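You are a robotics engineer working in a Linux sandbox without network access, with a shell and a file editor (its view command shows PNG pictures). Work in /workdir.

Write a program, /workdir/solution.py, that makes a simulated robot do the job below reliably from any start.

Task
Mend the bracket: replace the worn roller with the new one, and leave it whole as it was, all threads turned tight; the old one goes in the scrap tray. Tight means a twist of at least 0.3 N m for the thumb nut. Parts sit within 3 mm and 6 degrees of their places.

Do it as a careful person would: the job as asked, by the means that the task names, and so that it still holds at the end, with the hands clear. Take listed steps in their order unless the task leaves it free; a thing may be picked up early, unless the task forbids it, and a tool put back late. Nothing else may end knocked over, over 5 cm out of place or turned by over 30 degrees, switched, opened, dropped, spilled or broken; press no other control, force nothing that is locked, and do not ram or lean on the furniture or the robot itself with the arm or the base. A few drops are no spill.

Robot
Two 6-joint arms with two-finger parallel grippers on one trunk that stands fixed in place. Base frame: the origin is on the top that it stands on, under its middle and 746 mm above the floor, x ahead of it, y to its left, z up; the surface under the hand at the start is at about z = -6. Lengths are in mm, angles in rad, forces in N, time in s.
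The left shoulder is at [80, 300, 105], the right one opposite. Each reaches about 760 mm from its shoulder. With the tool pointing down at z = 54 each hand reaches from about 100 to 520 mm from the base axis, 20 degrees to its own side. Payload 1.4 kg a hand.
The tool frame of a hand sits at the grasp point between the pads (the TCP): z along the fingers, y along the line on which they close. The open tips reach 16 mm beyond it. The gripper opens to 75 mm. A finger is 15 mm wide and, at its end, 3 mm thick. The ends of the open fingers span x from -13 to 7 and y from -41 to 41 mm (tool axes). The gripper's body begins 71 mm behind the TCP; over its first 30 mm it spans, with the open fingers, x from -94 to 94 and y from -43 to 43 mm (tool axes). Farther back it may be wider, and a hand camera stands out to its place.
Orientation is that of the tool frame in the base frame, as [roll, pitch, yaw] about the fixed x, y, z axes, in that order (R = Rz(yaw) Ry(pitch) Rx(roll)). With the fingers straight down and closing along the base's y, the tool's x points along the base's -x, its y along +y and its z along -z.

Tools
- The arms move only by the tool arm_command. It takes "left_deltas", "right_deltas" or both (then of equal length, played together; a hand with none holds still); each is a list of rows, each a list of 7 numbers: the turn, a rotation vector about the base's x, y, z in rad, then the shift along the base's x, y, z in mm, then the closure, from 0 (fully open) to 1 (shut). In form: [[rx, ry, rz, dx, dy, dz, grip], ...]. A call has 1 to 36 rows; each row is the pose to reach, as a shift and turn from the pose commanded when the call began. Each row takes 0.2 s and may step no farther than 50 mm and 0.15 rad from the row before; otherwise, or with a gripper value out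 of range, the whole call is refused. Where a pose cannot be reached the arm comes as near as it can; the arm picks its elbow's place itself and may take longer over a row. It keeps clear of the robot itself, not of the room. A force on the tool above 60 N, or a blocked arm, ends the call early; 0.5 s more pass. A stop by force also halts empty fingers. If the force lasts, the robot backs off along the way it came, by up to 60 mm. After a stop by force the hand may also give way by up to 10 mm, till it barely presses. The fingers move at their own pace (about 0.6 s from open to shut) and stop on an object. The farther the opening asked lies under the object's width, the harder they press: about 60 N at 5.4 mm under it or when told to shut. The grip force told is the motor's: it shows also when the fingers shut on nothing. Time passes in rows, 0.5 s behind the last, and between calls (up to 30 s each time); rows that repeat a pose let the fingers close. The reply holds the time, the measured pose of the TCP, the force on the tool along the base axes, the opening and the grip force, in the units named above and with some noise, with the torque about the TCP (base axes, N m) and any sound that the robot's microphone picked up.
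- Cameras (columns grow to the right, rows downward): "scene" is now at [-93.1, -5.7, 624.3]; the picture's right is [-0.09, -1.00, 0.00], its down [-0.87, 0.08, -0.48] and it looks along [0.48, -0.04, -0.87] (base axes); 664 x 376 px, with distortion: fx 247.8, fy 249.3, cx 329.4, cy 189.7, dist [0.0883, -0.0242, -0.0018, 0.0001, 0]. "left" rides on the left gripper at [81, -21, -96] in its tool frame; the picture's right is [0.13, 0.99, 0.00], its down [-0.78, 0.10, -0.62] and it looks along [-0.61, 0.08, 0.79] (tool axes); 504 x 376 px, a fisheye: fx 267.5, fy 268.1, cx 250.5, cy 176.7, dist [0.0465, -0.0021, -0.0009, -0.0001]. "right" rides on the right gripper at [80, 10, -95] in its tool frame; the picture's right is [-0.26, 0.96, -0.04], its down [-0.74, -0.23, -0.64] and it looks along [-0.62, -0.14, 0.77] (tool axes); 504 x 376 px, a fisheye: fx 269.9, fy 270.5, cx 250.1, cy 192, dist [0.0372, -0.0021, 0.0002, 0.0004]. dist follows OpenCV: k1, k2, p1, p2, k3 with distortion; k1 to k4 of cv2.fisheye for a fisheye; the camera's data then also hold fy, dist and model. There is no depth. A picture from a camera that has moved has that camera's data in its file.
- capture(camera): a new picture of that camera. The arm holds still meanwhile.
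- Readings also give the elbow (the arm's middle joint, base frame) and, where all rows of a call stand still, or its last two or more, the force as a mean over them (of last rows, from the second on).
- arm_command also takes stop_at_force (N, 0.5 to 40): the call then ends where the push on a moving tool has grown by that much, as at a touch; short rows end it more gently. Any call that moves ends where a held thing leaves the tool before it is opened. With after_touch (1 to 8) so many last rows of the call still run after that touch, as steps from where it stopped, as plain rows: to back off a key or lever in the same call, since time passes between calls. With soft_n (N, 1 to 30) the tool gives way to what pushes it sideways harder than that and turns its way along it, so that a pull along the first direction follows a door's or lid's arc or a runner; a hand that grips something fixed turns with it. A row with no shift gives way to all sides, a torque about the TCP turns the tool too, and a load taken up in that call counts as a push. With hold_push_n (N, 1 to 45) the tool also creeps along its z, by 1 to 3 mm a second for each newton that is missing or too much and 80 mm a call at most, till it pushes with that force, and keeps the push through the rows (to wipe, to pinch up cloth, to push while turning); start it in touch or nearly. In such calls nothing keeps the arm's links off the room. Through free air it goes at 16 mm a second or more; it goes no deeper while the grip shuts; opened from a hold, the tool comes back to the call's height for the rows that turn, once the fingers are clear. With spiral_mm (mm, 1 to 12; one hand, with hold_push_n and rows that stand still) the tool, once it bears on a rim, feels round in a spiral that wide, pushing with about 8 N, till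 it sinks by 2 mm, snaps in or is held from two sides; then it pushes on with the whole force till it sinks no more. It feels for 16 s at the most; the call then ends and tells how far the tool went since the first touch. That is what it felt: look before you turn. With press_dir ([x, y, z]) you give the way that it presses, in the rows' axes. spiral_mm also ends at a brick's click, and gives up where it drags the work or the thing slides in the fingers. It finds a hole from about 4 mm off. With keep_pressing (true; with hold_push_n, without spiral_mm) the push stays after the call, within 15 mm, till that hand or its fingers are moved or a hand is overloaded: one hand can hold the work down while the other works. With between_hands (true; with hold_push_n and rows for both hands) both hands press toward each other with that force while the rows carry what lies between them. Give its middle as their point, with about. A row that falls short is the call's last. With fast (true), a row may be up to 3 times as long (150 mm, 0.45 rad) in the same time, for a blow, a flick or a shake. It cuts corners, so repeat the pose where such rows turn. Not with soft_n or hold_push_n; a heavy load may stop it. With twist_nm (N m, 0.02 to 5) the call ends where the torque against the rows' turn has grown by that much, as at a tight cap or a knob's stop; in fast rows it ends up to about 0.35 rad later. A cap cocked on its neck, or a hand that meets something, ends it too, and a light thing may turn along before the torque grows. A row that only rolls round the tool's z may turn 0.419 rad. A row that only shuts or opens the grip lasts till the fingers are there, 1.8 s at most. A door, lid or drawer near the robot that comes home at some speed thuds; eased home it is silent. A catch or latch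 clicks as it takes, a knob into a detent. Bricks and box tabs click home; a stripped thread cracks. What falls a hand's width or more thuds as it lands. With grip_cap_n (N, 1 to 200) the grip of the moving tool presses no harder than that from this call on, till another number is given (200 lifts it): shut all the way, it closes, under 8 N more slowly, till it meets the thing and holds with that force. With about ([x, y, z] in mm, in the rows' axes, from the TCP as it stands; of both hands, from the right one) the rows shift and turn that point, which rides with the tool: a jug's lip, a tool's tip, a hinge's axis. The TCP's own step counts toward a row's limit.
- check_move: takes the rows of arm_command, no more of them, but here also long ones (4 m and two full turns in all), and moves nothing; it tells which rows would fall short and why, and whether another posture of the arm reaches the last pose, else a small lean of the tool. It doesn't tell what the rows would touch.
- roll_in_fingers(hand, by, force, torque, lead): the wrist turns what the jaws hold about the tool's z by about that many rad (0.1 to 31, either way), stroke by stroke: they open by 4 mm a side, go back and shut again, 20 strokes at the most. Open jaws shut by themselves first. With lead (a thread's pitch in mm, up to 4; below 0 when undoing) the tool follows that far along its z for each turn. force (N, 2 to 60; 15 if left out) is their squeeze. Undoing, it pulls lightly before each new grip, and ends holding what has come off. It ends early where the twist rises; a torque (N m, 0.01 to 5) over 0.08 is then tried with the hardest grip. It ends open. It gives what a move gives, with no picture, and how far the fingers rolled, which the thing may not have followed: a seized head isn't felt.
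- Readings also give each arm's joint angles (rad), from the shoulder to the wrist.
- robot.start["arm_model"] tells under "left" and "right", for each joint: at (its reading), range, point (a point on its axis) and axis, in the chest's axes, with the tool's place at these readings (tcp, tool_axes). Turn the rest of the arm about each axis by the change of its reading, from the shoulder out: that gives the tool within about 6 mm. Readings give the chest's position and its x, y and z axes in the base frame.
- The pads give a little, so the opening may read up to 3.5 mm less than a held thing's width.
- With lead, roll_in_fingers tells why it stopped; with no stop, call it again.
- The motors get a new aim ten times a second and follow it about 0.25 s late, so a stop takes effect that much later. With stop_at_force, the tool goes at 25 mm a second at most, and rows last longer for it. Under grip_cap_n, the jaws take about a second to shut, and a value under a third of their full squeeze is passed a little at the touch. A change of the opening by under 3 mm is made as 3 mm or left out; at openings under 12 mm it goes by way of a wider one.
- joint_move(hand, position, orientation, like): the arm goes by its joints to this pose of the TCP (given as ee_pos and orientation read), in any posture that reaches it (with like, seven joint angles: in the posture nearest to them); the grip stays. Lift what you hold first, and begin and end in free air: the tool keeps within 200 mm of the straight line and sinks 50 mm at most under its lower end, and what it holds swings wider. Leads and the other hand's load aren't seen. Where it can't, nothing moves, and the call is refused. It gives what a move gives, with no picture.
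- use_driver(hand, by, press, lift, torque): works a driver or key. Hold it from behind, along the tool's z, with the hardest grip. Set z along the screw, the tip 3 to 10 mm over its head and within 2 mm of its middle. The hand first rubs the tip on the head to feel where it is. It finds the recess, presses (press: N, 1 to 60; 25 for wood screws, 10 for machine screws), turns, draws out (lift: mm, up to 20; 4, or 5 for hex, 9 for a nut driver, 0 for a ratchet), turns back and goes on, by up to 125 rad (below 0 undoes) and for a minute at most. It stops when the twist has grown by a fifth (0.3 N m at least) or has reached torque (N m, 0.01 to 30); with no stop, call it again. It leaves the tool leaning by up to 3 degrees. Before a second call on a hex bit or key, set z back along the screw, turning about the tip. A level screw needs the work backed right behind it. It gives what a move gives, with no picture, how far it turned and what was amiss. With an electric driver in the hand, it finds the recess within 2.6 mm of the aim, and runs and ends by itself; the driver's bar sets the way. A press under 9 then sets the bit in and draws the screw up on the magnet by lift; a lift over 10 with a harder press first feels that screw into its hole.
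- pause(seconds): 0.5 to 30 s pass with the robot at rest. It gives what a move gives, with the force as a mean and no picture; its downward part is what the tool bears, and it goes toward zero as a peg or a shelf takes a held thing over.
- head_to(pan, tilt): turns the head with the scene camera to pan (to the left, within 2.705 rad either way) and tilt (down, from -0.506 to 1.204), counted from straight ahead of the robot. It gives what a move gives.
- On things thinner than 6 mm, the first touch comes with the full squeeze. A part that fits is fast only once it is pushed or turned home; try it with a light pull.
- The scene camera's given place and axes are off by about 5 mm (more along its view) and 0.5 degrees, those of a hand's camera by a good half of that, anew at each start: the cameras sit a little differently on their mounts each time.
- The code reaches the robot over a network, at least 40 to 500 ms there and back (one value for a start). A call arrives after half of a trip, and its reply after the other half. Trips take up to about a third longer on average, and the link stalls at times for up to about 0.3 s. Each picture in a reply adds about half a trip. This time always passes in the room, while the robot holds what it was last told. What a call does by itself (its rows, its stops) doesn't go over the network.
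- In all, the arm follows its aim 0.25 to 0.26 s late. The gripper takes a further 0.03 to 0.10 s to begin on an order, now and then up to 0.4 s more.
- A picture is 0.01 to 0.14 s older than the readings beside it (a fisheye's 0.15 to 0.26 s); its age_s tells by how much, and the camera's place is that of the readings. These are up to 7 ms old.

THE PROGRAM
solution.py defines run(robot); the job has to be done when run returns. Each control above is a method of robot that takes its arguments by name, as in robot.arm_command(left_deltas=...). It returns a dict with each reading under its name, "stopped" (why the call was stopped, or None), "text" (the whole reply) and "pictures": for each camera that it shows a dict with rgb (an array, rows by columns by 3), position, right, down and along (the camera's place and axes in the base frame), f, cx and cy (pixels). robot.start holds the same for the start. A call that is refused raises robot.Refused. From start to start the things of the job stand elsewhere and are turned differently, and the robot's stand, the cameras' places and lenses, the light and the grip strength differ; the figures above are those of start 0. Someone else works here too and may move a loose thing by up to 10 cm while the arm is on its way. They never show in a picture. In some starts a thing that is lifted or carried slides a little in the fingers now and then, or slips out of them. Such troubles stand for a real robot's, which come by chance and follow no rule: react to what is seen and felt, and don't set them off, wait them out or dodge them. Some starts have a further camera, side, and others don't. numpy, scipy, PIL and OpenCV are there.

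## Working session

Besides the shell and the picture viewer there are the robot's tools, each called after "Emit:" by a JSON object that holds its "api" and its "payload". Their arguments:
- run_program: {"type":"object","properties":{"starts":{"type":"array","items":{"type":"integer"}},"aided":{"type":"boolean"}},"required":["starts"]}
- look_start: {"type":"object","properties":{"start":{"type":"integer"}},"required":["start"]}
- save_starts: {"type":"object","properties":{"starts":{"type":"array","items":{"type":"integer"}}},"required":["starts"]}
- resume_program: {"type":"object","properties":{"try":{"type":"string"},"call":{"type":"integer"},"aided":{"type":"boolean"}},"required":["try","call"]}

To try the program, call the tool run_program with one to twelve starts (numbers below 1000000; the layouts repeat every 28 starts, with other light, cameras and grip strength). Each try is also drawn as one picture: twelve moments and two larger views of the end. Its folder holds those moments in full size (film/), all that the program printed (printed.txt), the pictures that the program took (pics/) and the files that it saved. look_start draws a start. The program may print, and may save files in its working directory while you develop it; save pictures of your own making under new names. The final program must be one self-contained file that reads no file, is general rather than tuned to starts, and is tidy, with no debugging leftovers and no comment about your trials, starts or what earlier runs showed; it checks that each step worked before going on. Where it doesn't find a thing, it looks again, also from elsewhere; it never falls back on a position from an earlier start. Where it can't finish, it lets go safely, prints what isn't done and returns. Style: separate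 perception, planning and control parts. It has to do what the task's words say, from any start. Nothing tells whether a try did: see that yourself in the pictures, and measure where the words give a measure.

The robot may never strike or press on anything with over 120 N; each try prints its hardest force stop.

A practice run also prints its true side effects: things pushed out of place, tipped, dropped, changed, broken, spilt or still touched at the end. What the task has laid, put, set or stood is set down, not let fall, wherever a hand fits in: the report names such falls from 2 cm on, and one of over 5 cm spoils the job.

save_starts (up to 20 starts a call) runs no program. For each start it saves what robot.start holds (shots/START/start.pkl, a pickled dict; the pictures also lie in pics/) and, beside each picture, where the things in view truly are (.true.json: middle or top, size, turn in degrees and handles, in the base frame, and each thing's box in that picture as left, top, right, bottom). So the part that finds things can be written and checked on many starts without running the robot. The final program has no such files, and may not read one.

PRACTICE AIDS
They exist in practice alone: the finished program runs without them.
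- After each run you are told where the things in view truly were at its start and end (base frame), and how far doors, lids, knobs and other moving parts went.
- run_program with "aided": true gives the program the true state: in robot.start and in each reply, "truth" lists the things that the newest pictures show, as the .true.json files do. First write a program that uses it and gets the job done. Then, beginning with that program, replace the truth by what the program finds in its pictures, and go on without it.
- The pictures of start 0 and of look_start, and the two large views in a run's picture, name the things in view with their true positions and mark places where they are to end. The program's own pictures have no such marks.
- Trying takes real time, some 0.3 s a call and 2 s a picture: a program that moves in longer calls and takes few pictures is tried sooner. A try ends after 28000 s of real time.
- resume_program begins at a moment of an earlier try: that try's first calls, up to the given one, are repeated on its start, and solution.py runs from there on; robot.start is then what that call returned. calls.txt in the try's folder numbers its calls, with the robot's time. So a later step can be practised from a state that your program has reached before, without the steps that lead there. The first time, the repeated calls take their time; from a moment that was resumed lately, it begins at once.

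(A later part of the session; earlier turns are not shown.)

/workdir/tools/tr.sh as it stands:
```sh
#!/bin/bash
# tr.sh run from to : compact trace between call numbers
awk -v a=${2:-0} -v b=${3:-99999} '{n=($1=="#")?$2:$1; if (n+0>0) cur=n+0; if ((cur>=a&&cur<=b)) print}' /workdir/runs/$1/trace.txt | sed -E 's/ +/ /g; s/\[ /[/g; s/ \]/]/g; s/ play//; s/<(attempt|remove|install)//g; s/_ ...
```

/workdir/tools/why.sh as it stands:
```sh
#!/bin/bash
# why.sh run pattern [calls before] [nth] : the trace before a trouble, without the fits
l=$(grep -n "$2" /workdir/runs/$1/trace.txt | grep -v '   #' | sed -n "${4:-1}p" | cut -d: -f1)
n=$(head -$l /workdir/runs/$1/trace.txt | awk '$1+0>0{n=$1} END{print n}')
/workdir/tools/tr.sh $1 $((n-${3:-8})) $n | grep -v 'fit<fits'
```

```bash
cd /workdir; cat src/h_plan.py
```

```text
# ======================================================================================
# Planning
# ======================================================================================

POINTING_DOWN = np.diag([-1.0, 1.0, -1.0, 1.0])
TO_TIPS = pose_of((0, 0, TIP))
KNUCKLE = (-94, 0, -90)  # where the gripper's body stands out farthest, in the tool frame
HOVER = POST_TOP + 6  # the height of a part's underside when it is lined up with its post
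CARRY = 130.0  # the height at which anything passes over the bracket
PRESS_OPENING = 14.0
DRAWN_IN = 190.0  # how far from its foot a hand swings where little room is known
SMALL_LEANS = (0.0, 0.08, 0.16, 0.24, 0.32, 0.4, 0.48, -0.12)
ALL_LEANS = SMALL_LEANS + (-0.3, 0.6, 0.7, 0.8)


def hand_pose(tips, heading, lean=0.0):
    """The tool's pose with its fingertips at a point, facing a heading, the fingers tipped ahead by lean."""
    return flat_pose(tips[0], tips[1], heading, tips[2]) @ pose_of(turn=(0, -lean, 0)) @ POINTING_DOWN @ inv(TO_TIPS)


def tips_of(tool):
    return tool[:3, 3] + TIP * tool[:3, 2]


def heading_of(tool):
    return bearing(np.cross(tool[:3, 1], UP))


def lean_of(tool):
    return np.arctan2(tool[:3, 2] @ along(heading_of(tool)), -tool[2, 2])


def drawn_in(arm, outward, radius=DRAWN_IN):
    """A pose high over the table and near the arm's foot, swung away from the other arm by an angle."""
    swing = outward * np.sign(arm.foot[1])
    return hand_pose(arm.foot + along(swing) * radius + UP * 180, swing)


def gap_between(balls, others):
    return (cdist(balls[0], others[0]) - balls[1][:, None] - others[1]).min()


def hand_balls(opening, mount):
    """Centres and radii of balls that fill the fingers, the gripper's body and its camera, in the tool frame."""
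    balls = [(*mount[:3, 3] - 8 * mount[:3, 2], 24), (40, 0, -110, 22), (-44, 0, -135, 36), (-44, 0, -180, 40)]
    balls += [(x, y, -92, 21) for x in (-73, -44, -13) for y in (-28, 0, 28)]
    for z in (14, 7, -2, -12, -25, -40, -58):
        rear, front, inner, outer = (np.interp(-z, -FINGER[:, 4], column) for column in FINGER.T[:4])
        radius = max(2, (outer - inner) / 2)
        balls += [(x, side * (opening / 2 + outer - radius), z, radius)
                  for x in np.linspace(rear + radius, front - radius, 4) for side in (1, -1)]
    return np.array(balls)[:, :3], np.array(balls)[:, 3]


class Planner:
    """Chooses grasps, places to lay parts aside and a way to hold the plate down.

    A grasp is the tool's pose in the part's frame.
    """

    def __init__(self, scene):
        self.scene = scene
        self.failed_presses = []

    def worker_and_helper(self):
        posts = [self.scene.on_bracket(x, 0)[:3, 3] for x in (-POST_X, POST_X)]
        return sorted(self.scene.arms, key=lambda arm: max(norm(post - arm.foot) for post in posts))

    @staticmethod
    def view(arm, point, height, roll):
        """A hand pose that shows a point on the table."""
        facing, distance = bearing(point - arm.foot), norm((point - arm.foot)[:2])
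        beyond = max(0, distance - 420)
        tips = arm.foot + along(facing) * np.clip(distance, 200, 420) + UP * height
        return hand_pose(tips, facing + roll / (1 + beyond / 80), min(0.45, beyond / 300))

    def bracket_views(self, arm):
        """Hand poses that show the bracket from several sides and with the wrist at several angles."""
        for x, height, roll in ((0, 145, 0), (70, 150, -0.8), (60, 138, 0.7), (-70, 150, 1.1), (-80, 138, -0.6)):
            yield self.view(arm, self.scene.on_bracket(x, 0)[:3, 3], height, roll)

    def views_of(self, arm, point):
        """Hand poses, clear of tall things, that show a place from several sides."""
        room, back = self.scene.room(), -along(bearing(point - arm.foot))
        for roll in (0, 1.2, -1.2):
            tools = (self.view(arm, point + back * short, 140, roll) for short in (20, 60, 100))
            yield from itertools.islice((tool for tool in tools if at_cells(room, apply(tool, KNUCKLE)) > 0
                                         and tips_of(tool)[0] > 0 and arm.may_go(tool)), 1)

    def has_room(self, arm, outward, radius):
        """Whether the table is known to be free of tall things under the hand, at these swings and out to a radius."""
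        points = [tips_of(drawn_in(arm, swing, far)) for swing in outward for far in range(200, int(radius) + 120, 20)]
        return at_cells(self.scene.room(), np.array(points)).min() > 0

    def swing_radius(self, arm):
        return next((radius for radius in (290, 240) if self.has_room(arm, np.linspace(-1.1, 0, 23), radius)), DRAWN_IN)

    def table_views(self, arm, radius):
        for outward in (-1.2, -0.4, 0.4, 1.2) if radius == DRAWN_IN else (0.7, 0.0, -0.7):
            if (radius == DRAWN_IN and outward < 1) or outward == 0 or self.has_room(arm, [outward], radius):
                yield drawn_in(arm, outward, radius)

    def clearance(self, arm, tool, opening, but=None):
        """How far the hand stays from the table and the things on it."""
        centres, radii = hand_balls(opening, self.scene.calibration.mounts[arm.side])
        centres = apply(tool, centres)
        model = self.scene.bracket_model(but) + self.scene.loose_model(but, held=False)
        gaps = np.minimum(gap_to(model, self.scene.size, centres), np.where(radii > 10, centres[:, 2], 1000))
        return (gaps - radii).min()

    def grasp_of(self, kind, turn, lean):
        return hand_pose(kind.grip_point * self.scene.size + UP * 3 * abs(lean), turn, lean)

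    @staticmethod
    def rolls(limit=1.8):
        return sorted(np.linspace(-limit, limit, 13), key=abs)

    def turns(self, arm, kind, pose):
        """The headings, in a part's frame, from which it can be gripped."""
        if kind.is_round:
            return bearing(pose[:3, 3] - arm.foot) - yaw_of(pose) + np.array(self.rolls())
        return [np.pi, 0.0]

    def setting(self, arm, kind, grasp, pose, limit=1.8):
        """The pose, turned if the part is round, in which the arm best holds it there; and its misfit."""
        options = [pose]
        if kind.is_round:
            yaw = bearing(pose[:3, 3] - arm.foot) - heading_of(grasp)
            options = [flat_pose(*pose[:2, 3], yaw + roll, pose[2, 3]) for roll in self.rolls(limit)]
        best = (pose, np.inf)
        for option in options:
            best = min(best, (option, arm.misfit(option @ grasp)), key=lambda pair: pair[1])
            if best[1] == 0:
                break
        return best

    def post_grasp(self, arm, part):
        """A grasp with which a part can be drawn straight up off its post."""
        seat, hover = self.scene.seat(part), self.scene.on_bracket(part.post, HOVER)
        grasps = [self.grasp_of(part.kind, turn, lean) for lean in SMALL_LEANS
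                  for turn in self.turns(arm, part.kind, seat)[:7]]
        return min(grasps, key=lambda grasp: arm.misfit(hover @ grasp) + arm.misfit(seat @ grasp))

    def suits(self, arm, part, onward):
        """Whether an arm holds a part so that it can bring it to a pose."""
        return part.holder is arm and not part.is_askew and abs(lean_of(inv(part.grip))) < 0.55 and \
            self.setting(arm, part.kind, inv(part.grip), onward)[1] < 0.2

    def upright_grasps(self, arm, part, onward):
        """Costs and grasps with which the arm can also hold the part at the onward pose, if there is one."""
        @functools.cache
        def misfit(turn, lean):
            return 0 if onward is None else self.setting(arm, kind, self.grasp_of(kind, turn, lean), onward, 1.0)[1]
        kind = part.kind
        for lean in ALL_LEANS if onward is None else SMALL_LEANS:
            for rank, turn in enumerate(self.turns(arm, kind, part.pose)):
                strain = misfit(0 if kind.is_round else turn, lean)
                if strain < 0.15:
                    yield 20 * strain + abs(lean) + rank / 40, self.grasp_of(kind, turn, lean)

    def righting_grasps(self, arm, part):
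        """Costs and grasps on a round part that has tipped over; the best come most nearly from its top."""
        pose, on_side = part.pose, abs(part.pose[2, 2]) < 0.5
        middle = apply(pose, part.kind.middle * self.scene.size)
        facing, rolls = (bearing(pose[:3, 2]), (0, np.pi)) if on_side else (bearing(middle - arm.foot), self.rolls())
        for roll, lean in itertools.product(rolls, (0.7, -0.7, 0.55, -0.55) + (0,) * int(on_side)):
            grasp = inv(pose) @ hand_pose(middle, facing + roll, lean) @ pose_of(3 * UP)
            yield abs(lean_of(grasp)), grasp

    def table_grasp(self, arm, part, onward=None):
        """A free grasp on a loose part, or None."""
        room, options = self.scene.room(), []
        if is_upright(part.pose):
            grasps = self.upright_grasps(arm, part, onward)
        else:
            grasps = self.righting_grasps(arm, part) if onward is None and part.kind.is_round else []
        for cost, grasp in grasps:
            tool = part.pose @ grasp
            crowding = max(0, 30 - at_cells(room, apply(tool, KNUCKLE)))
            clearance = self.clearance(arm, tool, min(FULL_OPENING, part.kind.width + 14), part)
            if clearance > 1:
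                options.append((cost + crowding / 100 + 1 / min(clearance, 12), grasp))
        for _, grasp in sorted(options, key=score_of):
            if arm.misfit(part.pose @ grasp) == 0 and arm.may_go(raised(part.pose @ grasp, 40), part.pose @ grasp):
                return grasp
        return None

    def ways_to_turn(self, arm, nut):
        """Costs, pairs of a lean and of how far the hand rolls to either side, and the poses that these take."""
        seat, hover = self.scene.seat(nut), self.scene.on_bracket(nut.post, HOVER)
        facing = bearing(hover[:3, 3] - arm.foot) - yaw_of(hover)
        for sweep in (1.6, 1.3, 1.0, 0.7):
            options = []
            for lean in SMALL_LEANS:
                grasps = [self.grasp_of(NUT, facing + roll, lean) for roll in np.linspace(-sweep, sweep, 7)]
                cost = 800 * max(arm.misfit(hover @ grasp) for grasp in grasps) + 60 * abs(lean) + 40 / sweep
                options.append((cost, (lean, sweep), [pose @ grasp for grasp in grasps for pose in (hover, seat)]))
            yield min(options, key=score_of)

    def ways_to_pull(self, arm, part):
        """Costs, grasps with which to pull a part off, and the poses that these take."""
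        seat, hover = self.scene.seat(part), self.scene.on_bracket(part.post, HOVER)
        for turn in self.turns(arm, part.kind, seat):
            grasps = [self.grasp_of(part.kind, turn, lean) for lean in SMALL_LEANS[:-1]]
            misfit, grasp = min(((arm.misfit(hover @ grasp), grasp) for grasp in grasps), key=score_of)
            yield 300 * misfit, grasp, [raised(seat, rise) @ grasp for rise in (75, 50, 25, 0)]

    def lie(self, part):
        """How to set a held part down, with its grip over the origin: as nearly upright as the hand can lean,
        or else on its side. Also the wrist's rolls, the best first."""
        grasp, centred = inv(part.grip), flat_pose(-part.kind.grip_point[0] * self.scene.size, 0)
        lean = lean_of(grasp)
        if abs(lean) < 0.83:
            return centred, self.rolls(1.5)[:5 if part.kind.is_round else None]
        hand_lean = np.clip(lean - np.sign(lean) * np.pi / 2 * (abs(lean) > 1.1), -0.65, 0.65)
        return pose_of(turn=grasp[:3, 1] * (lean - hand_lean)) @ centred, self.rolls(1.5)[::-1]

    def parking(self, arm, part, taker, shunned=None):
        """A free place on the table for a held part, from where the taker can pick it up again."""
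        scene, kind, grasp = self.scene, part.kind, inv(part.grip)
        lie, rolls = self.lie(part)
        bare, room = ndimage.distance_transform_edt(ndimage.binary_closing(scene.bare), CELL), scene.room()
        model = scene.bracket_model()[:1] + scene.loose_model(held=False)
        free = np.minimum(bare + 8, gap_to(model, scene.size, GRID))
        spots = GRID[::4, ::4][free[::4, ::4] > 22 + kind.width / 2]
        for hand in (arm, taker):
            way = spots - hand.foot
            spots = spots[(np.abs(norm(way, axis=1) - 315) < 125) & (way[:, 0] > 0)]
        costs = norm(spots - scene.on_bracket(part.post, 0)[:3, 3], axis=1) / 2
        costs += sum(2 * np.maximum(0, norm(spots - hand.foot, axis=1) - 300) for hand in (arm, taker))
        costs += 3 * np.maximum(0, 60 - at_cells(room, spots))
        if shunned is not None:
            costs -= norm(spots - shunned.foot, axis=1).clip(0, 650)
        for spot, roll in itertools.product(spots[np.argsort(costs)], rolls):
            yaw = bearing(spot - arm.foot) + roll - heading_of(grasp)
            pose = kind.resting(flat_pose(*spot[:2], yaw) @ lie, scene.size)
            tool = pose @ grasp
            if at_cells(free, apply(pose, kind.hull * scene.size)).min() > 22 and \
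                    at_cells(room, apply(tool, KNUCKLE)) > 10 and \
                    self.clearance(arm, tool, kind.width + 14, part) > 14 and \
                    arm.misfit(tool) == 0 and arm.may_go(raised(tool, 40), tool):
                return pose
        raise Trouble(f"there is no free place for the {part.name}")

    def presses(self, arm, part):
        """Costs, poses in which the fingertips hold the plate down for work on a part, and their balls."""
        scene, room = self.scene, self.scene.room()
        obstacles = [(POSTS, scene.calibration.bracket)] + scene.bracket_model()[1:] + scene.loose_model()
        fingers = np.vstack(hand_pieces(PRESS_OPENING)[1:])
        hand, widths = hand_balls(PRESS_OPENING, scene.calibration.mounts[arm.side])
        places = {138: 0, 48: 8, 10: 11} if part.kind is RING else {138: 30, 48: 0, -48: 0, -138: 0}
        for x, y, veer, lean, roll in itertools.product(places, (-44, -34, 0, 34, 44), (-0.5, 0, 0.5),
                                                        (0.3, 0.5, 0.7, 0.85, 1.0), (-1.5, -0.8, 0, 0.8, 1.5)):
            point = scene.on_bracket(x * np.sign(part.post), PLATE_TOP, y)[:3, 3]
            tool = hand_pose(point, bearing(point - arm.foot) + veer, lean) @ flat_pose(0, 0, roll)
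            tool = pose_of(point - min(apply(tool, fingers), key=lambda corner: corner[2])) @ tool
            centres = apply(tool, hand)
            over_plate = np.where(widths > 10, centres[:, 2] - point[2], 1000)
            clearance = (np.minimum(gap_to(obstacles, scene.size, centres), over_plate) - widths).min()
            if clearance > 5 and arm.misfit(tool) == 0:
                centres, radii = arm.balls(tool, PRESS_OPENING)
                crowding = (radii - at_cells(room, centres))[norm(centres - point, axis=1) < 250].max()
                cost = places[x] + abs(y) / 8 + 10 * abs(veer) + 3 * abs(roll) + 25 * lean
                cost += 40 * sum(norm(tool - other) < 15 for other in self.failed_presses)
                yield cost + max(0, crowding) / 3 + 2 * max(0, 14 - clearance), tool, (centres, radii)

    def hold(self, worker, helper, part):
        """A way to work on a part, with the worker's rest and poses and the pose in which the helper presses."""
        def balls(arm, tools, opening=FULL_OPENING):
            return [np.concatenate(column) for column in zip(*(arm.balls(tool, opening) for tool in tools))]

        @functools.cache
        def route(number, outward):
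            rest, tools = drawn_in(worker, outward), ways[number][2]
            first, last = (worker.arc(rest, worker.overhead(tools[end])) for end in (0, -1))
            return balls(worker, first[::2] + last[::2])
        ways = list((self.ways_to_turn if part.kind is NUT else self.ways_to_pull)(worker, part))
        presses, options = list(self.presses(helper, part)), []
        for number, (cost, _, tools) in enumerate(ways):
            at_work = balls(worker, tools)
            gaps = [gap_between(at_work, pressing) for _, _, pressing in presses]
            options += [(cost + more + max(0, 30 - gap), number, press, pressing)
                        for gap, (more, press, pressing) in zip(gaps, presses) if gap > 8]
        for (_, number, press, pressing), outward in itertools.product(sorted(options, key=score_of), (0.0, 0.4, 0.8)):
            (_, way, tools), rest = ways[number], drawn_in(worker, outward)
            above = [raised(press, CARRY), raised(press, CARRY / 2)]
            closer = pose_of(8 * (along(bearing(tips_of(tools[0]) - apply(press, -100 * UP))) + UP)) @ press
            if gap_between(route(number, outward), pressing) > 8 and \
                    gap_between(worker.balls(rest), balls(helper, above)) > 30 and \
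                    worker.may_go_beside(rest, tools, closer):
                return way, rest, tools, press
        raise Trouble("the plate can't be held down")
```

```bash
cd /workdir; for r in 022_start44 022_start133 022_start112 022_start52 023_start72; do echo $r; grep -n "== step 1[678]" runs/$r/trace.txt | cut -c1-60; awk '/== step 16/{f=1} f' runs/$r/trace.txt | grep -E ' l tips' | sed -E 's/ +/ /g' | grep -E 'travel|settle' | cut -c1-150 | head -14; done
```

```text
022_start44
844:== step 16 fit the thumb nut call 763 t 1130.4 size 0.93
1033:== step 17 fit the thumb nut call 953 t 1493.3 size 0.9
1234:== step 18 take the hands clear call 1155 t 1880.2 size
 775 play [travel<hover<touch_plate] l tips [-126.5 -60.9 156.4] err [ -0.3 1.4 1.8 66.6 -69.8 1. ] F [-1.1, -0.7, -1.1] Tz 0.0 g 0.1 o 74.8
 781 play [settle<touch_plate<plate_held] l tips [-140.7 -32. 26.8] err [ 0.8 -0.8 0.7 0.8 -1.6 3.2] F [3.5, -1.7, 0.4] Tz -0.05 g 0.2 o 14.8
 897 play [move<travel<go_to_rest] l tips [-139.8 -28.3 137.5] err [ 0.8 -0.6 1.9 141.5 -134.9 -0.3] F [1.4, -1.5, 1.4] Tz 0.0 g 0.0 o 14.8
 898 play [travel<go_to_rest<plate_held] l tips [ -53.6 -453.7 194.5] err [ -1.7 -1.6 -1.4 -1.5 -165.6 -7. ] F [0.0, 0.0, 0.7] Tz 0.01 g 0.0 o 75.0
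 900 play [travel<hover<touch_plate] l tips [-126.1 -61.5 160.1] err [ -0.6 1.1 -1.8 69.1 -68. 4.4] F [-2.5, 1.1, -1.2] Tz 0.01 g 0.1 o 75.0
 906 play [settle<touch_plate<plate_held] l tips [-140.5 -31.9 25.5] err [ 1.2 -0.6 1.9 -3.3 5.7 0.9] F [0.5, -1.0, 0.4] Tz 0.04 g 0.1 o 15.0
 907 play [settle<touch_plate<plate_held] l tips [-141.6 -33.3 28.2] err [-0. 0.3 -0.7 6. -4.7 -0.9] F [1.0, -1.3, 0.7] Tz 0.0 g 0.1 o 15.0
 950 play [move<travel<go_to_rest] l tips [-141. -38.3 133.7] err [ 2.7 5.5 3.9 117.7 -132.2 4.1] F [4.1, -2.1, 1.5] Tz -0.04 g 0.1 o 15.0
 951 play [travel<go_to_rest<plate_held] l tips [ -51.9 -462. 190. ] err [ 0.5 4.8 2.9 -24.5 -159.9 2.8] F [-0.1, -0.1, -0.4] Tz 0.03 g 0.0 o 74.5
 965 play [travel<hover<touch_plate] l tips [145.9 -62. 156. ] err [ -1.3 -6.7 0.1 -22.6 2. 2.4] F [-1.0, 0.4, 0.1] Tz 0.01 g 0.0 o 74.5
 971 play [settle<touch_plate<plate_held] l tips [142.8 -24.8 25.9] err [ 1. -1.4 0.8 -9.7 3.5 2.6] F [0.0, 2.5, -0.8] Tz 0.03 g 0.0 o 14.5
 974 play [move<travel<hover] l tips [141.5 -26.1 133.2] err [ 2.4 -3.9 5. -2.8 6.3 1.1] F [-0.5, 2.1, -1.5] Tz 0.01 g 0.0 o 14.5
 975 play [travel<hover<touch_plate] l tips [143.3 -43.2 157.5] err [ 0.9 -2.3 1.7 -15.5 -0.2 5. ] F [0.2, -0.7, 0.8] Tz 0.0 g 0.0 o 75.0
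 981 play [settle<touch_plate<plate_held] l tips [143.8 8.1 28.8] err [-0. -1.5 -0.3 -8.5 2.3 -0.8] F [-0.4, 2.0, -0.5] Tz 0.02 g 0.1 o 15.0
022_start133
820:== step 16 fit the thumb nut call 715 t 1009.5 size 0.94
950:== step 17 fit the thumb nut call 841 t 1243.1 size 0.94
1109:== step 18 take the hands clear call 996 t 1517.8 size 
 727 play [travel<hover<touch_plate] l tips [-147.6 -19.1 159.6] err [-0. -1.3 -2.9 5.8 -3.5 8.8] F [0.7, -0.6, 0.4] Tz -0.03 g 0.1 o 74.8
 733 play [settle<touch_plate<plate_held] l tips [-142.5 11.1 24.8] err [-0.9 1. 1.9 -3.9 -0.3 2.6] F [0.7, 0.2, 0.3] Tz 0.02 g 0.0 o 13.9
 838 play [move<travel<go_to_rest] l tips [-143. 4.9 125.6] err [ -0.2 10.6 8.6 60.5 -18.5 11.3] F [2.2, -1.2, -0.2] Tz 0.0 g 0.0 o 13.9
 839 play [travel<go_to_rest<plate_held] l tips [-346.5 -365.3 183.9] err [ 1.8 2.4 6.4 -30.4 -171.6 10.7] F [0.2, -0.3, 0.4] Tz 0.02 g 0.0 o 75.0
 854 play [travel<hover<touch_plate] l tips [-158.6 -107.2 157.2] err [ -0.3 4.9 0.1 -18.4 -14.8 10.6] F [-0.2, 0.1, -0.1] Tz -0.03 g 0.1 o 75.0
 860 play [settle<touch_plate<plate_held] l tips [-142.6 -28.1 31.2] err [ 0.2 1.9 -1.1 -5.5 -0.7 5.2] F [-1.2, 0.3, 0.5] Tz -0.01 g 0.0 o 14.1
 861 play [settle<touch_plate<plate_held] l tips [-142.7 -26.4 30.5] err [-0.2 1.4 0.5 -5.6 -0.7 5.2] F [-2.2, 1.7, -0.1] Tz 0.02 g 0.2 o 14.1
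 992 play [move<travel<go_to_rest] l tips [-145.8 -30.1 125.1] err [ -0.5 12.1 4.1 -41.4 -5.4 7.2] F [-0.3, 0.2, -0.4] Tz 0.0 g 0.0 o 14.1
 993 play [travel<go_to_rest<plate_held] l tips [-346.1 -371.8 183.3] err [ 1.8 6.8 6.7 -40.1 -244.6 9.7] F [0.0, 0.2, 1.0] Tz 0.01 g 0.1 o 75.0
 994 play [settle<travel<go_to_rest] l tips [-342. -369.3 188.4] err [ 1.8 2.3 1.9 -5.9 -338.1 5.9] F [0.8, -0.4, 1.2] Tz 0.01 g 0.0 o 75.0
022_start112
743:== step 16 fit the thumb nut call 681 t 1118.6 size 0.94
890:== step 17 fit the thumb nut call 826 t 1407.8 size 0.94
1044:== step 18 take the hands clear call 978 t 1712.7 size 
 693 play [travel<hover<touch_plate] l tips [-157.7 31.8 157.7] err [ 2.4 0.9 -2.2 -4.6 -0.9 0.5] F [-1.3, 0.3, -1.0] Tz 0.01 g 0.1 o 74.9
 823 play [move<travel<go_to_rest] l tips [-131.2 43.7 128.1] err [ 6.2 6.7 6.3 -23.1 19.1 6.5] F [-0.5, 0.3, -1.4] Tz -0.01 g 0.0 o 14.9
 824 play [travel<go_to_rest<plate_held] l tips [-448.8 89.5 183.4] err [ -0.8 5. 6.2 -28.3 -50.8 4.4] F [0.3, -0.5, -0.2] Tz 0.0 g 0.0 o 74.9
 838 play [travel<hover<touch_plate] l tips [-214.2 -53.7 157.1] err [ 1.1 -6.5 -2.3 -31.1 16.4 2.3] F [0.5, -0.7, 1.0] Tz 0.02 g 0.2 o 74.9
 844 play [settle<touch_plate<plate_held] l tips [-131.8 -38. 30.8] err [ 0.6 -1.9 -0.5 -8.7 5. 4.9] F [0.0, 1.6, 0.4] Tz -0.03 g 0.1 o 14.9
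 974 play [move<travel<go_to_rest] l tips [-138.9 -45.1 119.7] err [ -2.4 -19.6 3.2 92.5 -13.7 -5.6] F [-0.1, -0.2, -0.8] Tz 0.03 g 0.1 o 14.9
 975 play [travel<go_to_rest<plate_held] l tips [-453.9 76.6 175.9] err [ 8.1 5.4 13.4 71.3 -81.8 0.6] F [0.8, -1.0, 0.0] Tz -0.02 g 0.1 o 74.6
 976 play [settle<travel<go_to_rest] l tips [-448.9 81.5 186. ] err [ 2.3 2.3 3.9 49.8 -216.4 -11.7] F [1.8, 0.8, 0.6] Tz 0.02 g 0.0 o 74.6
022_start52
757:== step 16 fit the thumb nut call 687 t 1185.4 size 0.97
897:== step 17 fit the thumb nut call 823 t 1465.5 size 0.98
1043:== step 18 take the hands clear call 966 t 1762.3 size 
 700 play [travel<hover<touch_plate] l tips [-152.8 34.5 150.7] err [-2.6 0.7 1.2 0.1 -6.3 1.1] F [0.6, 0.3, 0.3] Tz 0.02 g 0.1 o 75.0
 706 play [settle<touch_plate<plate_held] l tips [-126.8 48.8 28.9] err [-1.5 -0.6 -1.5 3.5 -3.6 -1.4] F [0.7, 0.4, 0.0] Tz -0.03 g 0.1 o 15.1
 819 play [move<travel<go_to_rest] l tips [-130.2 45.4 127.6] err [ 4. 5.2 3. -25.3 9.7 9.3] F [-2.0, 1.9, -0.4] Tz 0.0 g 0.0 o 15.1
 820 play [travel<go_to_rest<plate_held] l tips [-479. -10. 175.9] err [ 4.4 3.8 7.4 -31.8 -30.7 3.6] F [0.4, -0.6, 0.7] Tz 0.02 g 0.0 o 75.0
 821 play [settle<travel<go_to_rest] l tips [-477.3 -7.9 180. ] err [ 2. 2.6 3.3 -6.7 -56.4 0.1] F [1.3, -0.8, -0.1] Tz 0.01 g 0.1 o 75.0
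 836 play [travel<hover<touch_plate] l tips [-203.2 -65.9 151.7] err [ 2.3 -4.6 0.4 -34.3 14.5 -0.7] F [-0.2, -0.1, 0.1] Tz 0.02 g 0.1 o 75.0
 842 play [settle<touch_plate<plate_held] l tips [-131.5 -36.7 27.9] err [ 0.7 -3.8 0.8 -2.6 5.1 -1.1] F [-1.0, 1.5, -0.4] Tz 0.0 g 0.1 o 14.8
 843 play [settle<touch_plate<plate_held] l tips [-130.6 -36.3 28.9] err [ 0.6 -2.4 0.8 1.5 4.9 0.4] F [0.3, -0.8, 0.4] Tz 0.02 g 0.0 o 14.8
 844 play [settle<touch_plate<plate_held] l tips [-130.1 -36.3 30.8] err [ 0.2 -0.7 0. -0.1 -0.6 -1.9] F [-0.2, -0.4, -0.7] Tz 0.0 g 0.0 o 14.8
 963 play [move<travel<go_to_rest] l tips [-135.1 -42.5 123.8] err [ -2.9 -12.3 -0.7 70.5 -14.1 -7.9] F [-0.3, 0.2, -2.2] Tz -0.02 g 0.1 o 14.8
 964 play [travel<go_to_rest<plate_held] l tips [-476.7 -9.1 176.6] err [ 5.2 0.8 6.8 48.4 -73. 0. ] F [0.6, 0.5, -0.3] Tz 0.02 g 0.0 o 74.5
023_start72
1379:== step 16 fit the thumb nut call 955 t 1465.2 size 0.9
1544:== step 17 fit the thumb nut call 1120 t 1798.4 size 0.
1725:== step 18 take the hands clear call 1299 t 2135.6 size
 969 play [travel<_dropping<hover] l tips [-125.9 -62.5 159.4] err [ 0. 2. -1.3 74.2 -73.8 -0.7] F [0.6, -0.4, 0.3] Tz 0.0 g 0.1 o 74.9
 975 play [settle<touch_plate<plate_held] l tips [-140.8 -32.3 29.5] err [ 0.3 -1. -1.8 4.5 -2.5 -1.6] F [2.1, -1.7, -0.3] Tz 0.0 g 0.1 o 15.5
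 1117 play [move<travel<_dropping] l tips [-144.6 -36.7 133.8] err [ 1. 6.8 3.8 41.2 -68.2 4.9] F [-1.6, 1.1, -0.5] Tz 0.04 g 0.0 o 15.5
 1118 play [travel<_dropping<go_to_rest] l tips [ -40.2 -451.6 186.4] err [ 1.1 5. 6.3 -30.7 -154.3 3.4] F [0.0, -0.2, -0.3] Tz 0.02 g 0.0 o 74.5
 1151 play [travel<_dropping<hover] l tips [148.1 -61.7 152.5] err [ -2.2 -7.9 3.1 -27.3 3.5 2.2] F [-1.0, 0.1, -0.2] Tz -0.03 g 0.0 o 74.5
 1152 play [settle<travel<_dropping] l tips [143. -55.4 158.1] err [ 1.7 -0.2 -0.1 -18.5 2.6 1.7] F [-1.1, 1.9, -0.2] Tz 0.01 g 0.2 o 74.5
 1158 play [settle<touch_plate<plate_held] l tips [143.3 -24.9 26.5] err [ 0.1 -1.6 0.2 -2. 3.4 5.3] F [-0.6, 0.8, -0.4] Tz -0.03 g 0.0 o 14.8
 1295 play [move<travel<_dropping] l tips [144. -33. 127.6] err [ -0.5 -11.1 8.3 68.2 -10.9 -14.5] F [-0.9, -0.3, -1.3] Tz 0.01 g 0.1 o 14.8
 1296 play [travel<_dropping<go_to_rest] l tips [ -44.4 -450.7 186.5] err [ 3. 6.1 6.3 35.8 -195.1 -2.1] F [0.4, 0.2, -0.7] Tz 0.02 g 0.0 o 74.9
 1297 play [settle<travel<_dropping] l tips [ -44.6 -446.4 192.5] err [ 1.6 2.4 0.7 22.7 -293.2 -5.3] F [-0.2, 1.0, -0.7] Tz -0.01 g 0.0 o 74.9
```

```bash
cd /workdir; ERR=1 W=220 tools/why.sh 023_start60 "passed its limit" 16
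```

```text
 372 [open<let_go<_command] r tips [99.3 -101.2 184.9] err [0.1 0.9 0.2 0.1 -0.1 -2.] F [0.2, 0.3, 0.3] Tz 0.02 g 0.1 o 41.5
While trying to take off the retaining ring: the retaining ring slipped out of the fingers
 373 [move<travel<_dropping] l tips [-131.4 46.4 134.1] err [1.4 2.6 0.7 -4.9 5.7 0.2] F [-0.6, 0.3, -0.1] Tz -0.02 g 0.1 o 14.0
 374 [travel<_dropping<go_to_rest] l tips [-376. 280.8 188.1] err [-0.5 -0.5 1.1 -3.6 -143.9 3.1] F [-0.6, -0.7, 0.2] Tz 0.05 g 0.1 o 75.0
 376 [travel<_dropping<look_from] r tips [100.9 -102.1 148.6] err [0.4 -0.9 -1.4 2.4 -3.7 5.5] F [0.0, -0.4, 0.6] Tz -0.03 g 0.2 o 74.5
 377 spot retaining ring True [264. -267.4 -1.4]
 379 [travel<_dropping<pick_up] r tips [93.7 -87.3 76.4] err [-0.6 -1.2 -0.7 5.5 2.4 0.6] F [-0.2, -0.1, 0.6] Tz -0.03 g 0.1 o 74.5
 380 match [fit<refit] n=74 q=0.91 [-0.2 -0.8 -0.5 0. -0. -0.]
 380 spot retaining ring True [264.1 -266.6 -1.9]
 381 [move<pick_up<fetch] r tips [92.9 -87.7 15.1] err [0.4 -0.9 -0.6 5.6 -0. -1.4] F [-0.2, -0.2, 1.0] Tz -0.01 g 0.0 o 43.4
 382 match [fit<refit] n=74 q=0.99 [-0.3 -0.1 0.6 0. 0. -0.]
 382 spot retaining ring True [264.5 -266.5 -1.3]
 383 [move<pick_up<fetch] r tips [92.4 -87.5 14.4] err [0.7 -0.4 0.6 3.6 1.8 -1.4] F [-0.6, 0.5, 0.6] Tz -0.01 g 0.1 o 43.4
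 384 [move<pick_up<fetch] r tips [92.9 -85.7 10.7] err [-2.4 -1. -7.8 6.1 -9.9 -1.2] F [-5.8, -3.5, 10.4] Tz 0.08 g 1.0 o 43.6
 385 [settle<grip<pick_up] r tips [92.7 -85.1 9.8] err [-2.8 -0.8 -6.9 6.9 -14.8 -3.1] F [-6.8, -4.1, 13.5] Tz 0.03 g 0.5 o 43.6
 386 [settle<grip<pick_up] r tips [92.2 -84.5 7.8] err [-3.1 -0.4 -5. 0.2 -21.2 -2.2] F [-9.4, -4.3, 17.3] Tz 0.13 g 1.1 o 43.7
 387 [settle<grip<pick_up] r tips [92. -85.5 6.9] err [-2. -0. -4.3 -3. -10.5 -1.4] F [-10.2, -6.9, 17.6] Tz 0.12 g 1.4 o 43.7
 388 [shut<grip<pick_up] r tips [86.7 -85.2 7.2] err [-2.7 4.9 -4.4 -26.5 -9.4 -15.7] F [-9.4, -3.7, 17.2] Tz 0.14 g 36.3 o 24.2
```

```bash
cd /workdir; grep -n -E "^(While|==|DROP|Not done)|   # " runs/023_start60/trace.txt | cut -c1-220 | sed -n 1,60p
```

```text
1:== step -1 find the things call 0 t 0 size 0.9600 bracket [0. 0. 0.]
26:== step 0 take off the thumb nut call 23 t 36.7 size 0.9547 bracket [ 271.02 -146.66  -50.53]
129:== step 1 take off the thumb nut call 128 t 237.5 size 0.9518 bracket [ 272.23 -147.51  -50.89]
232:== step 2 take off the bush call 233 t 438.8 size 0.9518 bracket [ 272.58 -147.03  -50.41]
253:== step 3 take off the bush call 253 t 465.4 size 0.9517 bracket [ 272.98 -147.25  -50.36]
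273:== step 4 take off the idler arm call 272 t 489.2 size 0.9512 bracket [ 272.44 -146.57  -50.29]
297:== step 5 take off the axle brace call 295 t 522.1 size 0.9514 bracket [ 273.   -146.42  -50.36]
320:== step 6 take off the spacer call 317 t 553.5 size 0.9512 bracket [ 272.88 -145.94  -50.28]
344:== step 7 take off the retaining ring call 340 t 587.0 size 0.9511 bracket [ 273.11 -146.72  -50.34]
366:   # 364 arm_command ['heard: pop']
373:   # 370 arm_command ['heard: thud']
374:DROP 7 retaining ring [ 94. -98. 175.]
376:While trying to take off the retaining ring: the retaining ring slipped out of the fingers
402:   # 389 arm_command ['stopped in row 1 (right hand): the force on the tool passed its limit at 60 N (the readings are from after the stop); the commanded pose is now the measured one']
403:While trying to take off the retaining ring: the right arm was stopped in row 1 (right hand): the force on the tool passed its limit at 60 N (the readings are from after the stop); the commanded pose is now the measu
450:== step 8 scrap the worn roller call 416 t 690.1 size 0.9511 bracket [ 272.41 -146.41  -50.43]
506:== step 9 fit the new roller call 469 t 761.3 size 0.9511 bracket [ 272.5  -146.36  -50.28]
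544:== step 10 fit the retaining ring call 500 t 800.5 size 0.9510 bracket [ 272.72 -146.78  -50.32]
604:While trying to fit the retaining ring: the retaining ring doesn't snap on
640:While trying to fit the retaining ring: the retaining ring doesn't snap on
676:While trying to fit the retaining ring: the retaining ring doesn't snap on
713:While trying to fit the retaining ring: the retaining ring doesn't snap on
749:While trying to fit the retaining ring: the retaining ring doesn't snap on
786:While trying to fit the retaining ring: the retaining ring doesn't snap on
823:While trying to fit the retaining ring: the retaining ring doesn't snap on
858:While trying to fit the retaining ring: the retaining ring doesn't snap on
859:Not done: fit the retaining ring; fit the spacer; fit the axle brace; fit the idler arm; fit the bush; fit the bush; fit the thumb nut; fit the thumb nut; take the hands clear
860:== step 11 lay down what is held call 800 t 1127.7 size 0.9512 bracket [ 273.42 -147.41  -50.23]
861:== step 12 lay down what is held call 800 t 1127.7 size 0.9512 bracket [ 273.42 -147.41  -50.23]
862:== step 13 take the hands clear call 800 t 1127.7 size 0.9512 bracket [ 273.42 -147.41  -50.23]
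```

```bash
cd /workdir; ERR=1 W=220 tools/tr.sh 023_start60 388 416 | grep -v 'fit<fits' | cut -c1-200; echo; W=200 tools/tr.sh 023_start60 500 545 | grep -v 'fit<fits'
```

```text
 388 [shut<grip<pick_up] r tips [86.7 -85.2 7.2] err [-2.7 4.9 -4.4 -26.5 -9.4 -15.7] F [-9.4, -3.7, 17.2] Tz 0.14 g 36.3 o 24.2
 # 389 arm_command ['stopped in row 1 (right hand): the force on the tool passed its limit at 60 N (the readings are from after the stop); the commanded pose is now the measured one']
While trying to take off the retaining ring: the right arm was stopped in row 1 (right hand): the force on the tool passed its limit at 60 N (the readings are from after the stop); the commanded pose 
 391 [move<travel<_dropping] r tips [86.1 -88.8 122.8] err [5.7 3.9 12.5 -19.7 38.4 -10.6] F [-1.3, -0.1, -1.5] Tz 0.01 g 0.2 o 43.3
 392 [travel<_dropping<pick_up] r tips [89.1 -88.4 69.2] err [2.2 2.9 6. -8.5 19.6 -9.6] F [-0.5, -0.5, 1.7] Tz 0.0 g 0.1 o 75.0
 393 match [fit<refit] n=74 q=0.15 [3.9 3.1 -0.1 0. 0. -0.]
 393 spot retaining ring True [242.8 -277.7 -1.6]
 395 [move<travel<_dropping] r tips [89.2 -89.6 126.8] err [3.9 2.8 8.9 -16.7 29. -6.7] F [-1.1, -0.3, -0.8] Tz 0.03 g 0.1 o 75.0
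 396 [travel<_dropping<pick_up] r tips [84.1 -113.6 70.5] err [2.6 1.2 4.2 -4.2 12.2 -11.8] F [0.2, 0.0, 0.7] Tz 0.0 g 0.1 o 75.0
 397 match [fit<refit] n=74 q=0.92 [-0.1 1.5 -0.2 -0. -0. -0.]
 397 spot retaining ring True [242.9 -279.3 -1.7]
 398 [move<pick_up<fetch] r tips [85.5 -114.7 10.7] err [2.6 1. 3.8 -0.5 14.7 -8.8] F [0.2, 0.0, 0.1] Tz 0.0 g 0.1 o 43.0
 399 [settle<pick_up<fetch] r tips [86. -114.5 11.6] err [2.2 0.7 2.9 -0.3 11.7 -2.8] F [1.0, 0.1, 0.6] Tz -0.02 g 0.1 o 43.0
 400 [settle<pick_up<fetch] r tips [87.9 -111.7 13.7] err [-1. 0.6 0.9 0.8 -6. 0.1] F [0.7, 0.0, 0.0] Tz 0.02 g 0.1 o 43.0
 401 match [fit<refit] n=74 q=0.96 [-1.5 -0.3 1. 0. 0. 0.]
 401 spot retaining ring True [244.4 -279. -0.7]
 402 [move<pick_up<fetch] r tips [88.8 -111.9 13.7] err [0.2 -0.3 2. -0. 4.8 0.1] F [-0.7, 0.3, 0.0] Tz -0.01 g 0.2 o 43.0
 403 [move<pick_up<fetch] r tips [89.3 -111.5 2.2] err [-0.3 -0.5 0.1 0.2 0.8 0.1] F [0.1, 1.0, 4.0] Tz 0.0 g 0.0 o 43.0
 404 [shut<grip<pick_up] r tips [89.4 -111.5 2.2] err [-0.4 -0.6 0.1 4.1 2.9 -3.9] F [0.3, 0.0, 1.8] Tz -0.01 g 34.9 o 26.5
 405 [move<pick_up<fetch] r tips [87.8 -112.8 19.4] err [1.5 -0. 3.7 2.6 13.9 -4.9] F [-2.1, -0.7, -0.5] Tz 0.03 g 34.8 o 26.5 part [87.6 -113.2 16.5]
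 407 [travel<_dropping<lay_aside] r tips [173.3 -351.4 137.2] err [-0. -0.1 2.2 -11. -0.1 -7.6] F [0.2, -0.4, -0.1] Tz 0.02 g 34.8 o 26.5 part [173. -351.1 134.3]
 409 [move<set_down<lay_aside] r tips [173.3 -351.9 20.2] err [-0.4 -0.4 1.5 -12.1 -4.4 -2.6] F [-0.1, -0.2, 0.5] Tz 0.02 g 35.2 o 26.5 part [173.1 -351.6 17.3]
 410 match [gauge<set_down] n=52 q=0.95 [-1.7 -0.1 0.5 -0.1 1.3 -0.]
 410 gauge True r tips [173. -351.4 20.5] err [0.1 -0.4 1.3 -12.3 -2.2 -2.6] F [-0.1, -0.2, 0.5] Tz 0.02 g 35.2 o 26.5 part [171.7 -350.2 17.6]
 411 [move<set_down<lay_aside] r tips [175.2 -352.6 9.5] err [-0.8 0.4 0.7 -11.8 1.3 -4.6] F [0.4, -0.4, 0.5] Tz -0.01 g 35.1 o 26.5 part [174. -351.4 6.7]
 412 [move<set_down<lay_aside] r tips [174.7 -352.5 3.] err [-0.4 0.1 -4.1 -11.8 1.1 -2.6] F [0.5, 1.0, 5.4] Tz 0.06 g 34.5 o 26.5 part [173.5 -351.3 0.1]
 413 [move<set_down<lay_aside] r tips [174.8 -352.3 3.1] err [-0.4 0.3 -2.2 -11.9 3.1 -1.6] F [-0.3, -0.1, 4.0] Tz 0.02 g 34.9 o 26.5 part [173.6 -351.1 0.2]
 414 [open<let_go<release] r tips [180.1 -348.9 3.6] err [-1. 6.2 -2.7 -32.3 0.6 1.7] F [1.8, -0.6, 5.5] Tz -0.06 g 0.1 o 41.4
 415 [move<set_down<lay_aside] r tips [174.2 -350.4 43.9] err [1.4 1. 4. -9.6 8.1 1.4] F [-0.4, 0.1, -0.6] Tz 0.02 g 0.0 o 41.5
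 416 match [fit<refit] n=74 q=0.95 [-0.2 -0.5 -0. -0. -0. -0.]
 416 spot retaining ring True [119.6 -486.1 -0.1]
== step 8 scrap the worn roller call 416 t 690.1 size 0.9511 bracket [272.41 -146.41 -50.43]

 500 match [bracket] n=435 q=0.99 [-0.5 -0. -0. -0. -0. 0.2]
 500 match [match_on_post<height_over_seat] n=131 q=0.95 [0.3 0.3 0.5 0.2 0.1 -0.]
== step 10 fit the retaining ring call 500 t 800.5 size 0.9510 bracket [272.72 -146.78 -50.32]
 502 [travel<_dropping<pick_up] r tips [172.2 -352.3 77.9] F [0.8, 0.1, 0.1] Tz -0.01 g 0.0 o 75.0
 503 match [fit<refit] n=74 q=0.93 [-0.8 1. -0.4 -0. 0. -0.]
 503 spot retaining ring True [120.7 -485.5 -0.5]
 504 [move<pick_up<fetch] r tips [171.8 -351.1 16.6] F [0.0, -1.2, 0.6] Tz 0.02 g 0.1 o 47.2
 505 match [fit<refit] n=74 q=0.99 [-0.8 0.8 -0.6 -0. 0. -0.]
 505 spot retaining ring True [121.7 -484.8 -1.1]
 506 [move<pick_up<fetch] r tips [172. -350.8 16.2] F [-1.4, -0.6, 0.3] Tz 0.02 g 0.1 o 43.2
 507 [move<pick_up<fetch] r tips [173. -349.3 3.3] F [0.2, -0.3, 2.3] Tz 0.01 g 0.1 o 43.2
 508 [settle<grip<pick_up] r tips [172.6 -349.7 3.2] F [-1.0, 0.0, 0.0] Tz -0.01 g 0.1 o 43.2
 509 [settle<grip<pick_up] r tips [172.7 -349.8 3.] F [-0.4, -0.5, 2.8] Tz 0.01 g 0.1 o 43.2
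 510 [settle<grip<pick_up] r tips [172.8 -349.8 2.8] F [0.7, -0.6, 4.4] Tz 0.0 g 0.0 o 43.2
 511 [shut<grip<pick_up] r tips [172.6 -349.9 2.9] F [0.5, -1.2, 4.0] Tz 0.01 g 35.2 o 25.4
 512 [move<pick_up<fetch] r tips [169.9 -348.2 19.2] F [-0.8, 1.8, -0.7] Tz 0.02 g 36.5 o 25.4 part [169.3 -347.9 15.2]
 513 [travel<_dropping<hover] r tips [-96.3 0.5 125.] F [-0.4, 0.3, 0.4] Tz -0.02 g 36.3 o 25.4 part [-96.2 -0.2 121.]
 514 match [bracket] n=550 q=0.98 [-0.4 0. -0.2 -0. 0.1 0.1]
 514 match [gauge<line_up] n=50 q=0.79 [2.6 -0.5 -0.8 0.1 -1.7 -0.]
 514 gauge True r tips [-96.1 0.3 125.1] F [-0.4, 0.3, 0.4] Tz -0.02 g 36.3 o 25.4 part [-96.1 1.7 121.1]
 514 match [match_on_post<missing_under] n=130 q=0.96 [0.1 0.3 0.1 0.3 0.1 -0.]
 515 [move<line_up<put_on_post] r tips [-96.3 -1. 116.7] F [-0.3, -1.5, -0.8] Tz 0.02 g 36.4 o 25.4 part [-96.3 0.4 112.7]
 516 match [bracket] n=537 q=0.98 [-0.4 0.1 -0.3 -0. 0.1 0.2]
 516 match [gauge<line_up] n=50 q=0.80 [0.3 -0.1 -0.5 -0. -1.1 0.]
 516 gauge True r tips [-95.8 -1.1 117.1] F [-0.3, -1.5, -0.8] Tz 0.02 g 36.4 o 25.4 part [-95.9 0.1 113.3]
 517 [move<line_up<put_on_post] r tips [-95.8 -0.9 114.8] F [0.1, 0.3, 0.9] Tz -0.02 g 36.1 o 25.4 part [-95.9 0.3 111.]
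 518 [settle<line_up<put_on_post] r tips [-95.6 -0.9 114.3] F [0.7, 0.3, -0.8] Tz -0.03 g 36.0 o 25.4 part [-95.7 0.3 110.5]
 519 [settle<line_up<put_on_post] r tips [-95.1 -1.3 115.9] F [-0.6, 0.1, -0.2] Tz -0.02 g 35.8 o 25.4 part [-95.2 -0. 112.1]
 520 [move<push_to<slide_down] r tips [-95.4 -0.7 112.7] F [-0.3, -0.7, -0.4] Tz -0.02 g 36.2 o 25.4 part [-95.5 0.5 108.9]
 521 [push_to<slide_down<put_on_post] r tips [-95.3 -1.4 109.6] F [2.0, 2.1, 1.1] Tz 0.02 g 35.6 o 25.4 part [-95.4 -0.1 105.9]
 522 [move<push_to<slide_down] r tips [-95.4 -0.1 76.2] F [-0.1, -0.2, 0.8] Tz -0.02 g 36.2 o 25.4 part [-95.5 1.1 72.5]
 523 [move<push_to<slide_down] r tips [-95.3 -0.8 70.4] F [-0.8, 0.2, -0.7] Tz -0.02 g 36.0 o 25.4 part [-95.4 0.4 66.6]
 524 [push_to<slide_down<put_on_post] r tips [-95.5 -0.2 68.4] F [0.2, 0.0, -0.7] Tz 0.0 g 35.7 o 25.4 part [-95.6 1. 64.6]
 525 [wiggle<push_to<slide_down] r tips [-95.3 -0.8 65.3] F [1.3, 1.0, -0.4] Tz 0.01 g 35.9 o 25.4 part [-95.3 0.4 61.6]
 526 [move<push_to<slide_down] r tips [-95. -0.3 57.7] F [-0.8, -0.2, -0.3] Tz 0.01 g 36.3 o 25.4 part [-95.1 1. 53.9]
 527 [move<push_to<slide_down] r tips [-95.2 0.1 53.1] F [-0.4, -0.6, 0.2] Tz 0.0 g 35.7 o 25.4 part [-95.2 1.3 49.3]
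 528 [push_to<slide_down<put_on_post] r tips [-94.6 -0.3 50.] F [0.4, 0.1, 0.3] Tz -0.03 g 36.1 o 25.4 part [-94.7 0.9 46.2]
 529 [move<slide_down<put_on_post] r tips [-95.1 -0.6 50.1] F [-0.5, -0.4, -0.2] Tz -0.01 g 35.9 o 25.4 part [-95.2 0.7 46.3]
 530 [open<let_go<release] r tips [-94.9 -0. 49.9] F [-0.3, 0.2, 0.4] Tz 0.05 g 0.1 o 41.4
 531 [move<press_on_ring] r tips [-95. -0.5 63.5] F [-1.1, 0.2, -0.5] Tz 0.01 g 0.0 o 41.4
 532 [open<press_on_ring] r tips [-95. -0.5 65.2] F [-0.1, -0.7, -0.1] Tz 0.01 g 0.0 o 17.4
 533 [move<press_on_ring] r tips [-95.9 1.3 57.7] F [0.6, 0.8, 4.0] Tz 0.0 g 0.1 o 17.4
 534 [press_on_ring<build_up] r tips [-95.3 1.4 57.4] F [0.5, 0.4, 6.3] Tz 0.02 g 0.0 o 17.4
 535 [press_on_ring<build_up] r tips [-95.2 1.5 57.3] F [0.5, 1.3, 8.7] Tz -0.05 g 0.1 o 17.4
 536 [press_on_ring<build_up] r tips [-95. 1.5 57.1] F [1.0, 1.8, 11.3] Tz 0.0 g 0.1 o 17.4
 537 [press_on_ring<build_up] r tips [-95.7 1. 56.3] F [-1.1, 1.4, 15.1] Tz 0.02 g 0.1 o 17.4
 538 [press_on_ring<build_up] r tips [-95. 1.1 56.1] F [0.3, 1.1, 16.3] Tz -0.02 g 0.2 o 17.4
 539 [press_on_ring<build_up] r tips [-95. 1.4 56.] F [0.8, 0.6, 18.6] Tz -0.01 g 0.1 o 17.4
 540 [press_on_ring<build_up] r tips [-95.1 1.2 55.6] F [-0.2, 1.4, 21.1] Tz 0.0 g 0.1 o 17.4
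 541 [press_on_ring<build_up] r tips [-94.9 1.2 55.6] F [0.6, 1.0, 24.5] Tz 0.01 g 0.0 o 17.4
 542 [press_on_ring<build_up] r tips [-94.9 -0.9 54.2] F [0.2, 1.1, 27.2] Tz 0.0 g 0.0 o 17.4
 543 [press_on_ring<build_up] r tips [-95.4 -1.5 51.9] F [-1.1, 1.5, 27.1] Tz 0.0 g 0.0 o 17.4
 544 [press_on_ring<build_up] r tips [-93.9 -1.2 50.9] F [-0.9, 2.4, 31.0] Tz -0.01 g 0.2 o 17.4
 545 [press_on_ring<build_up] r tips [-94.1 -1.3 50.7] F [-0.2, 1.6, 33.6] Tz -0.04 g 0.1 o 17.4
```

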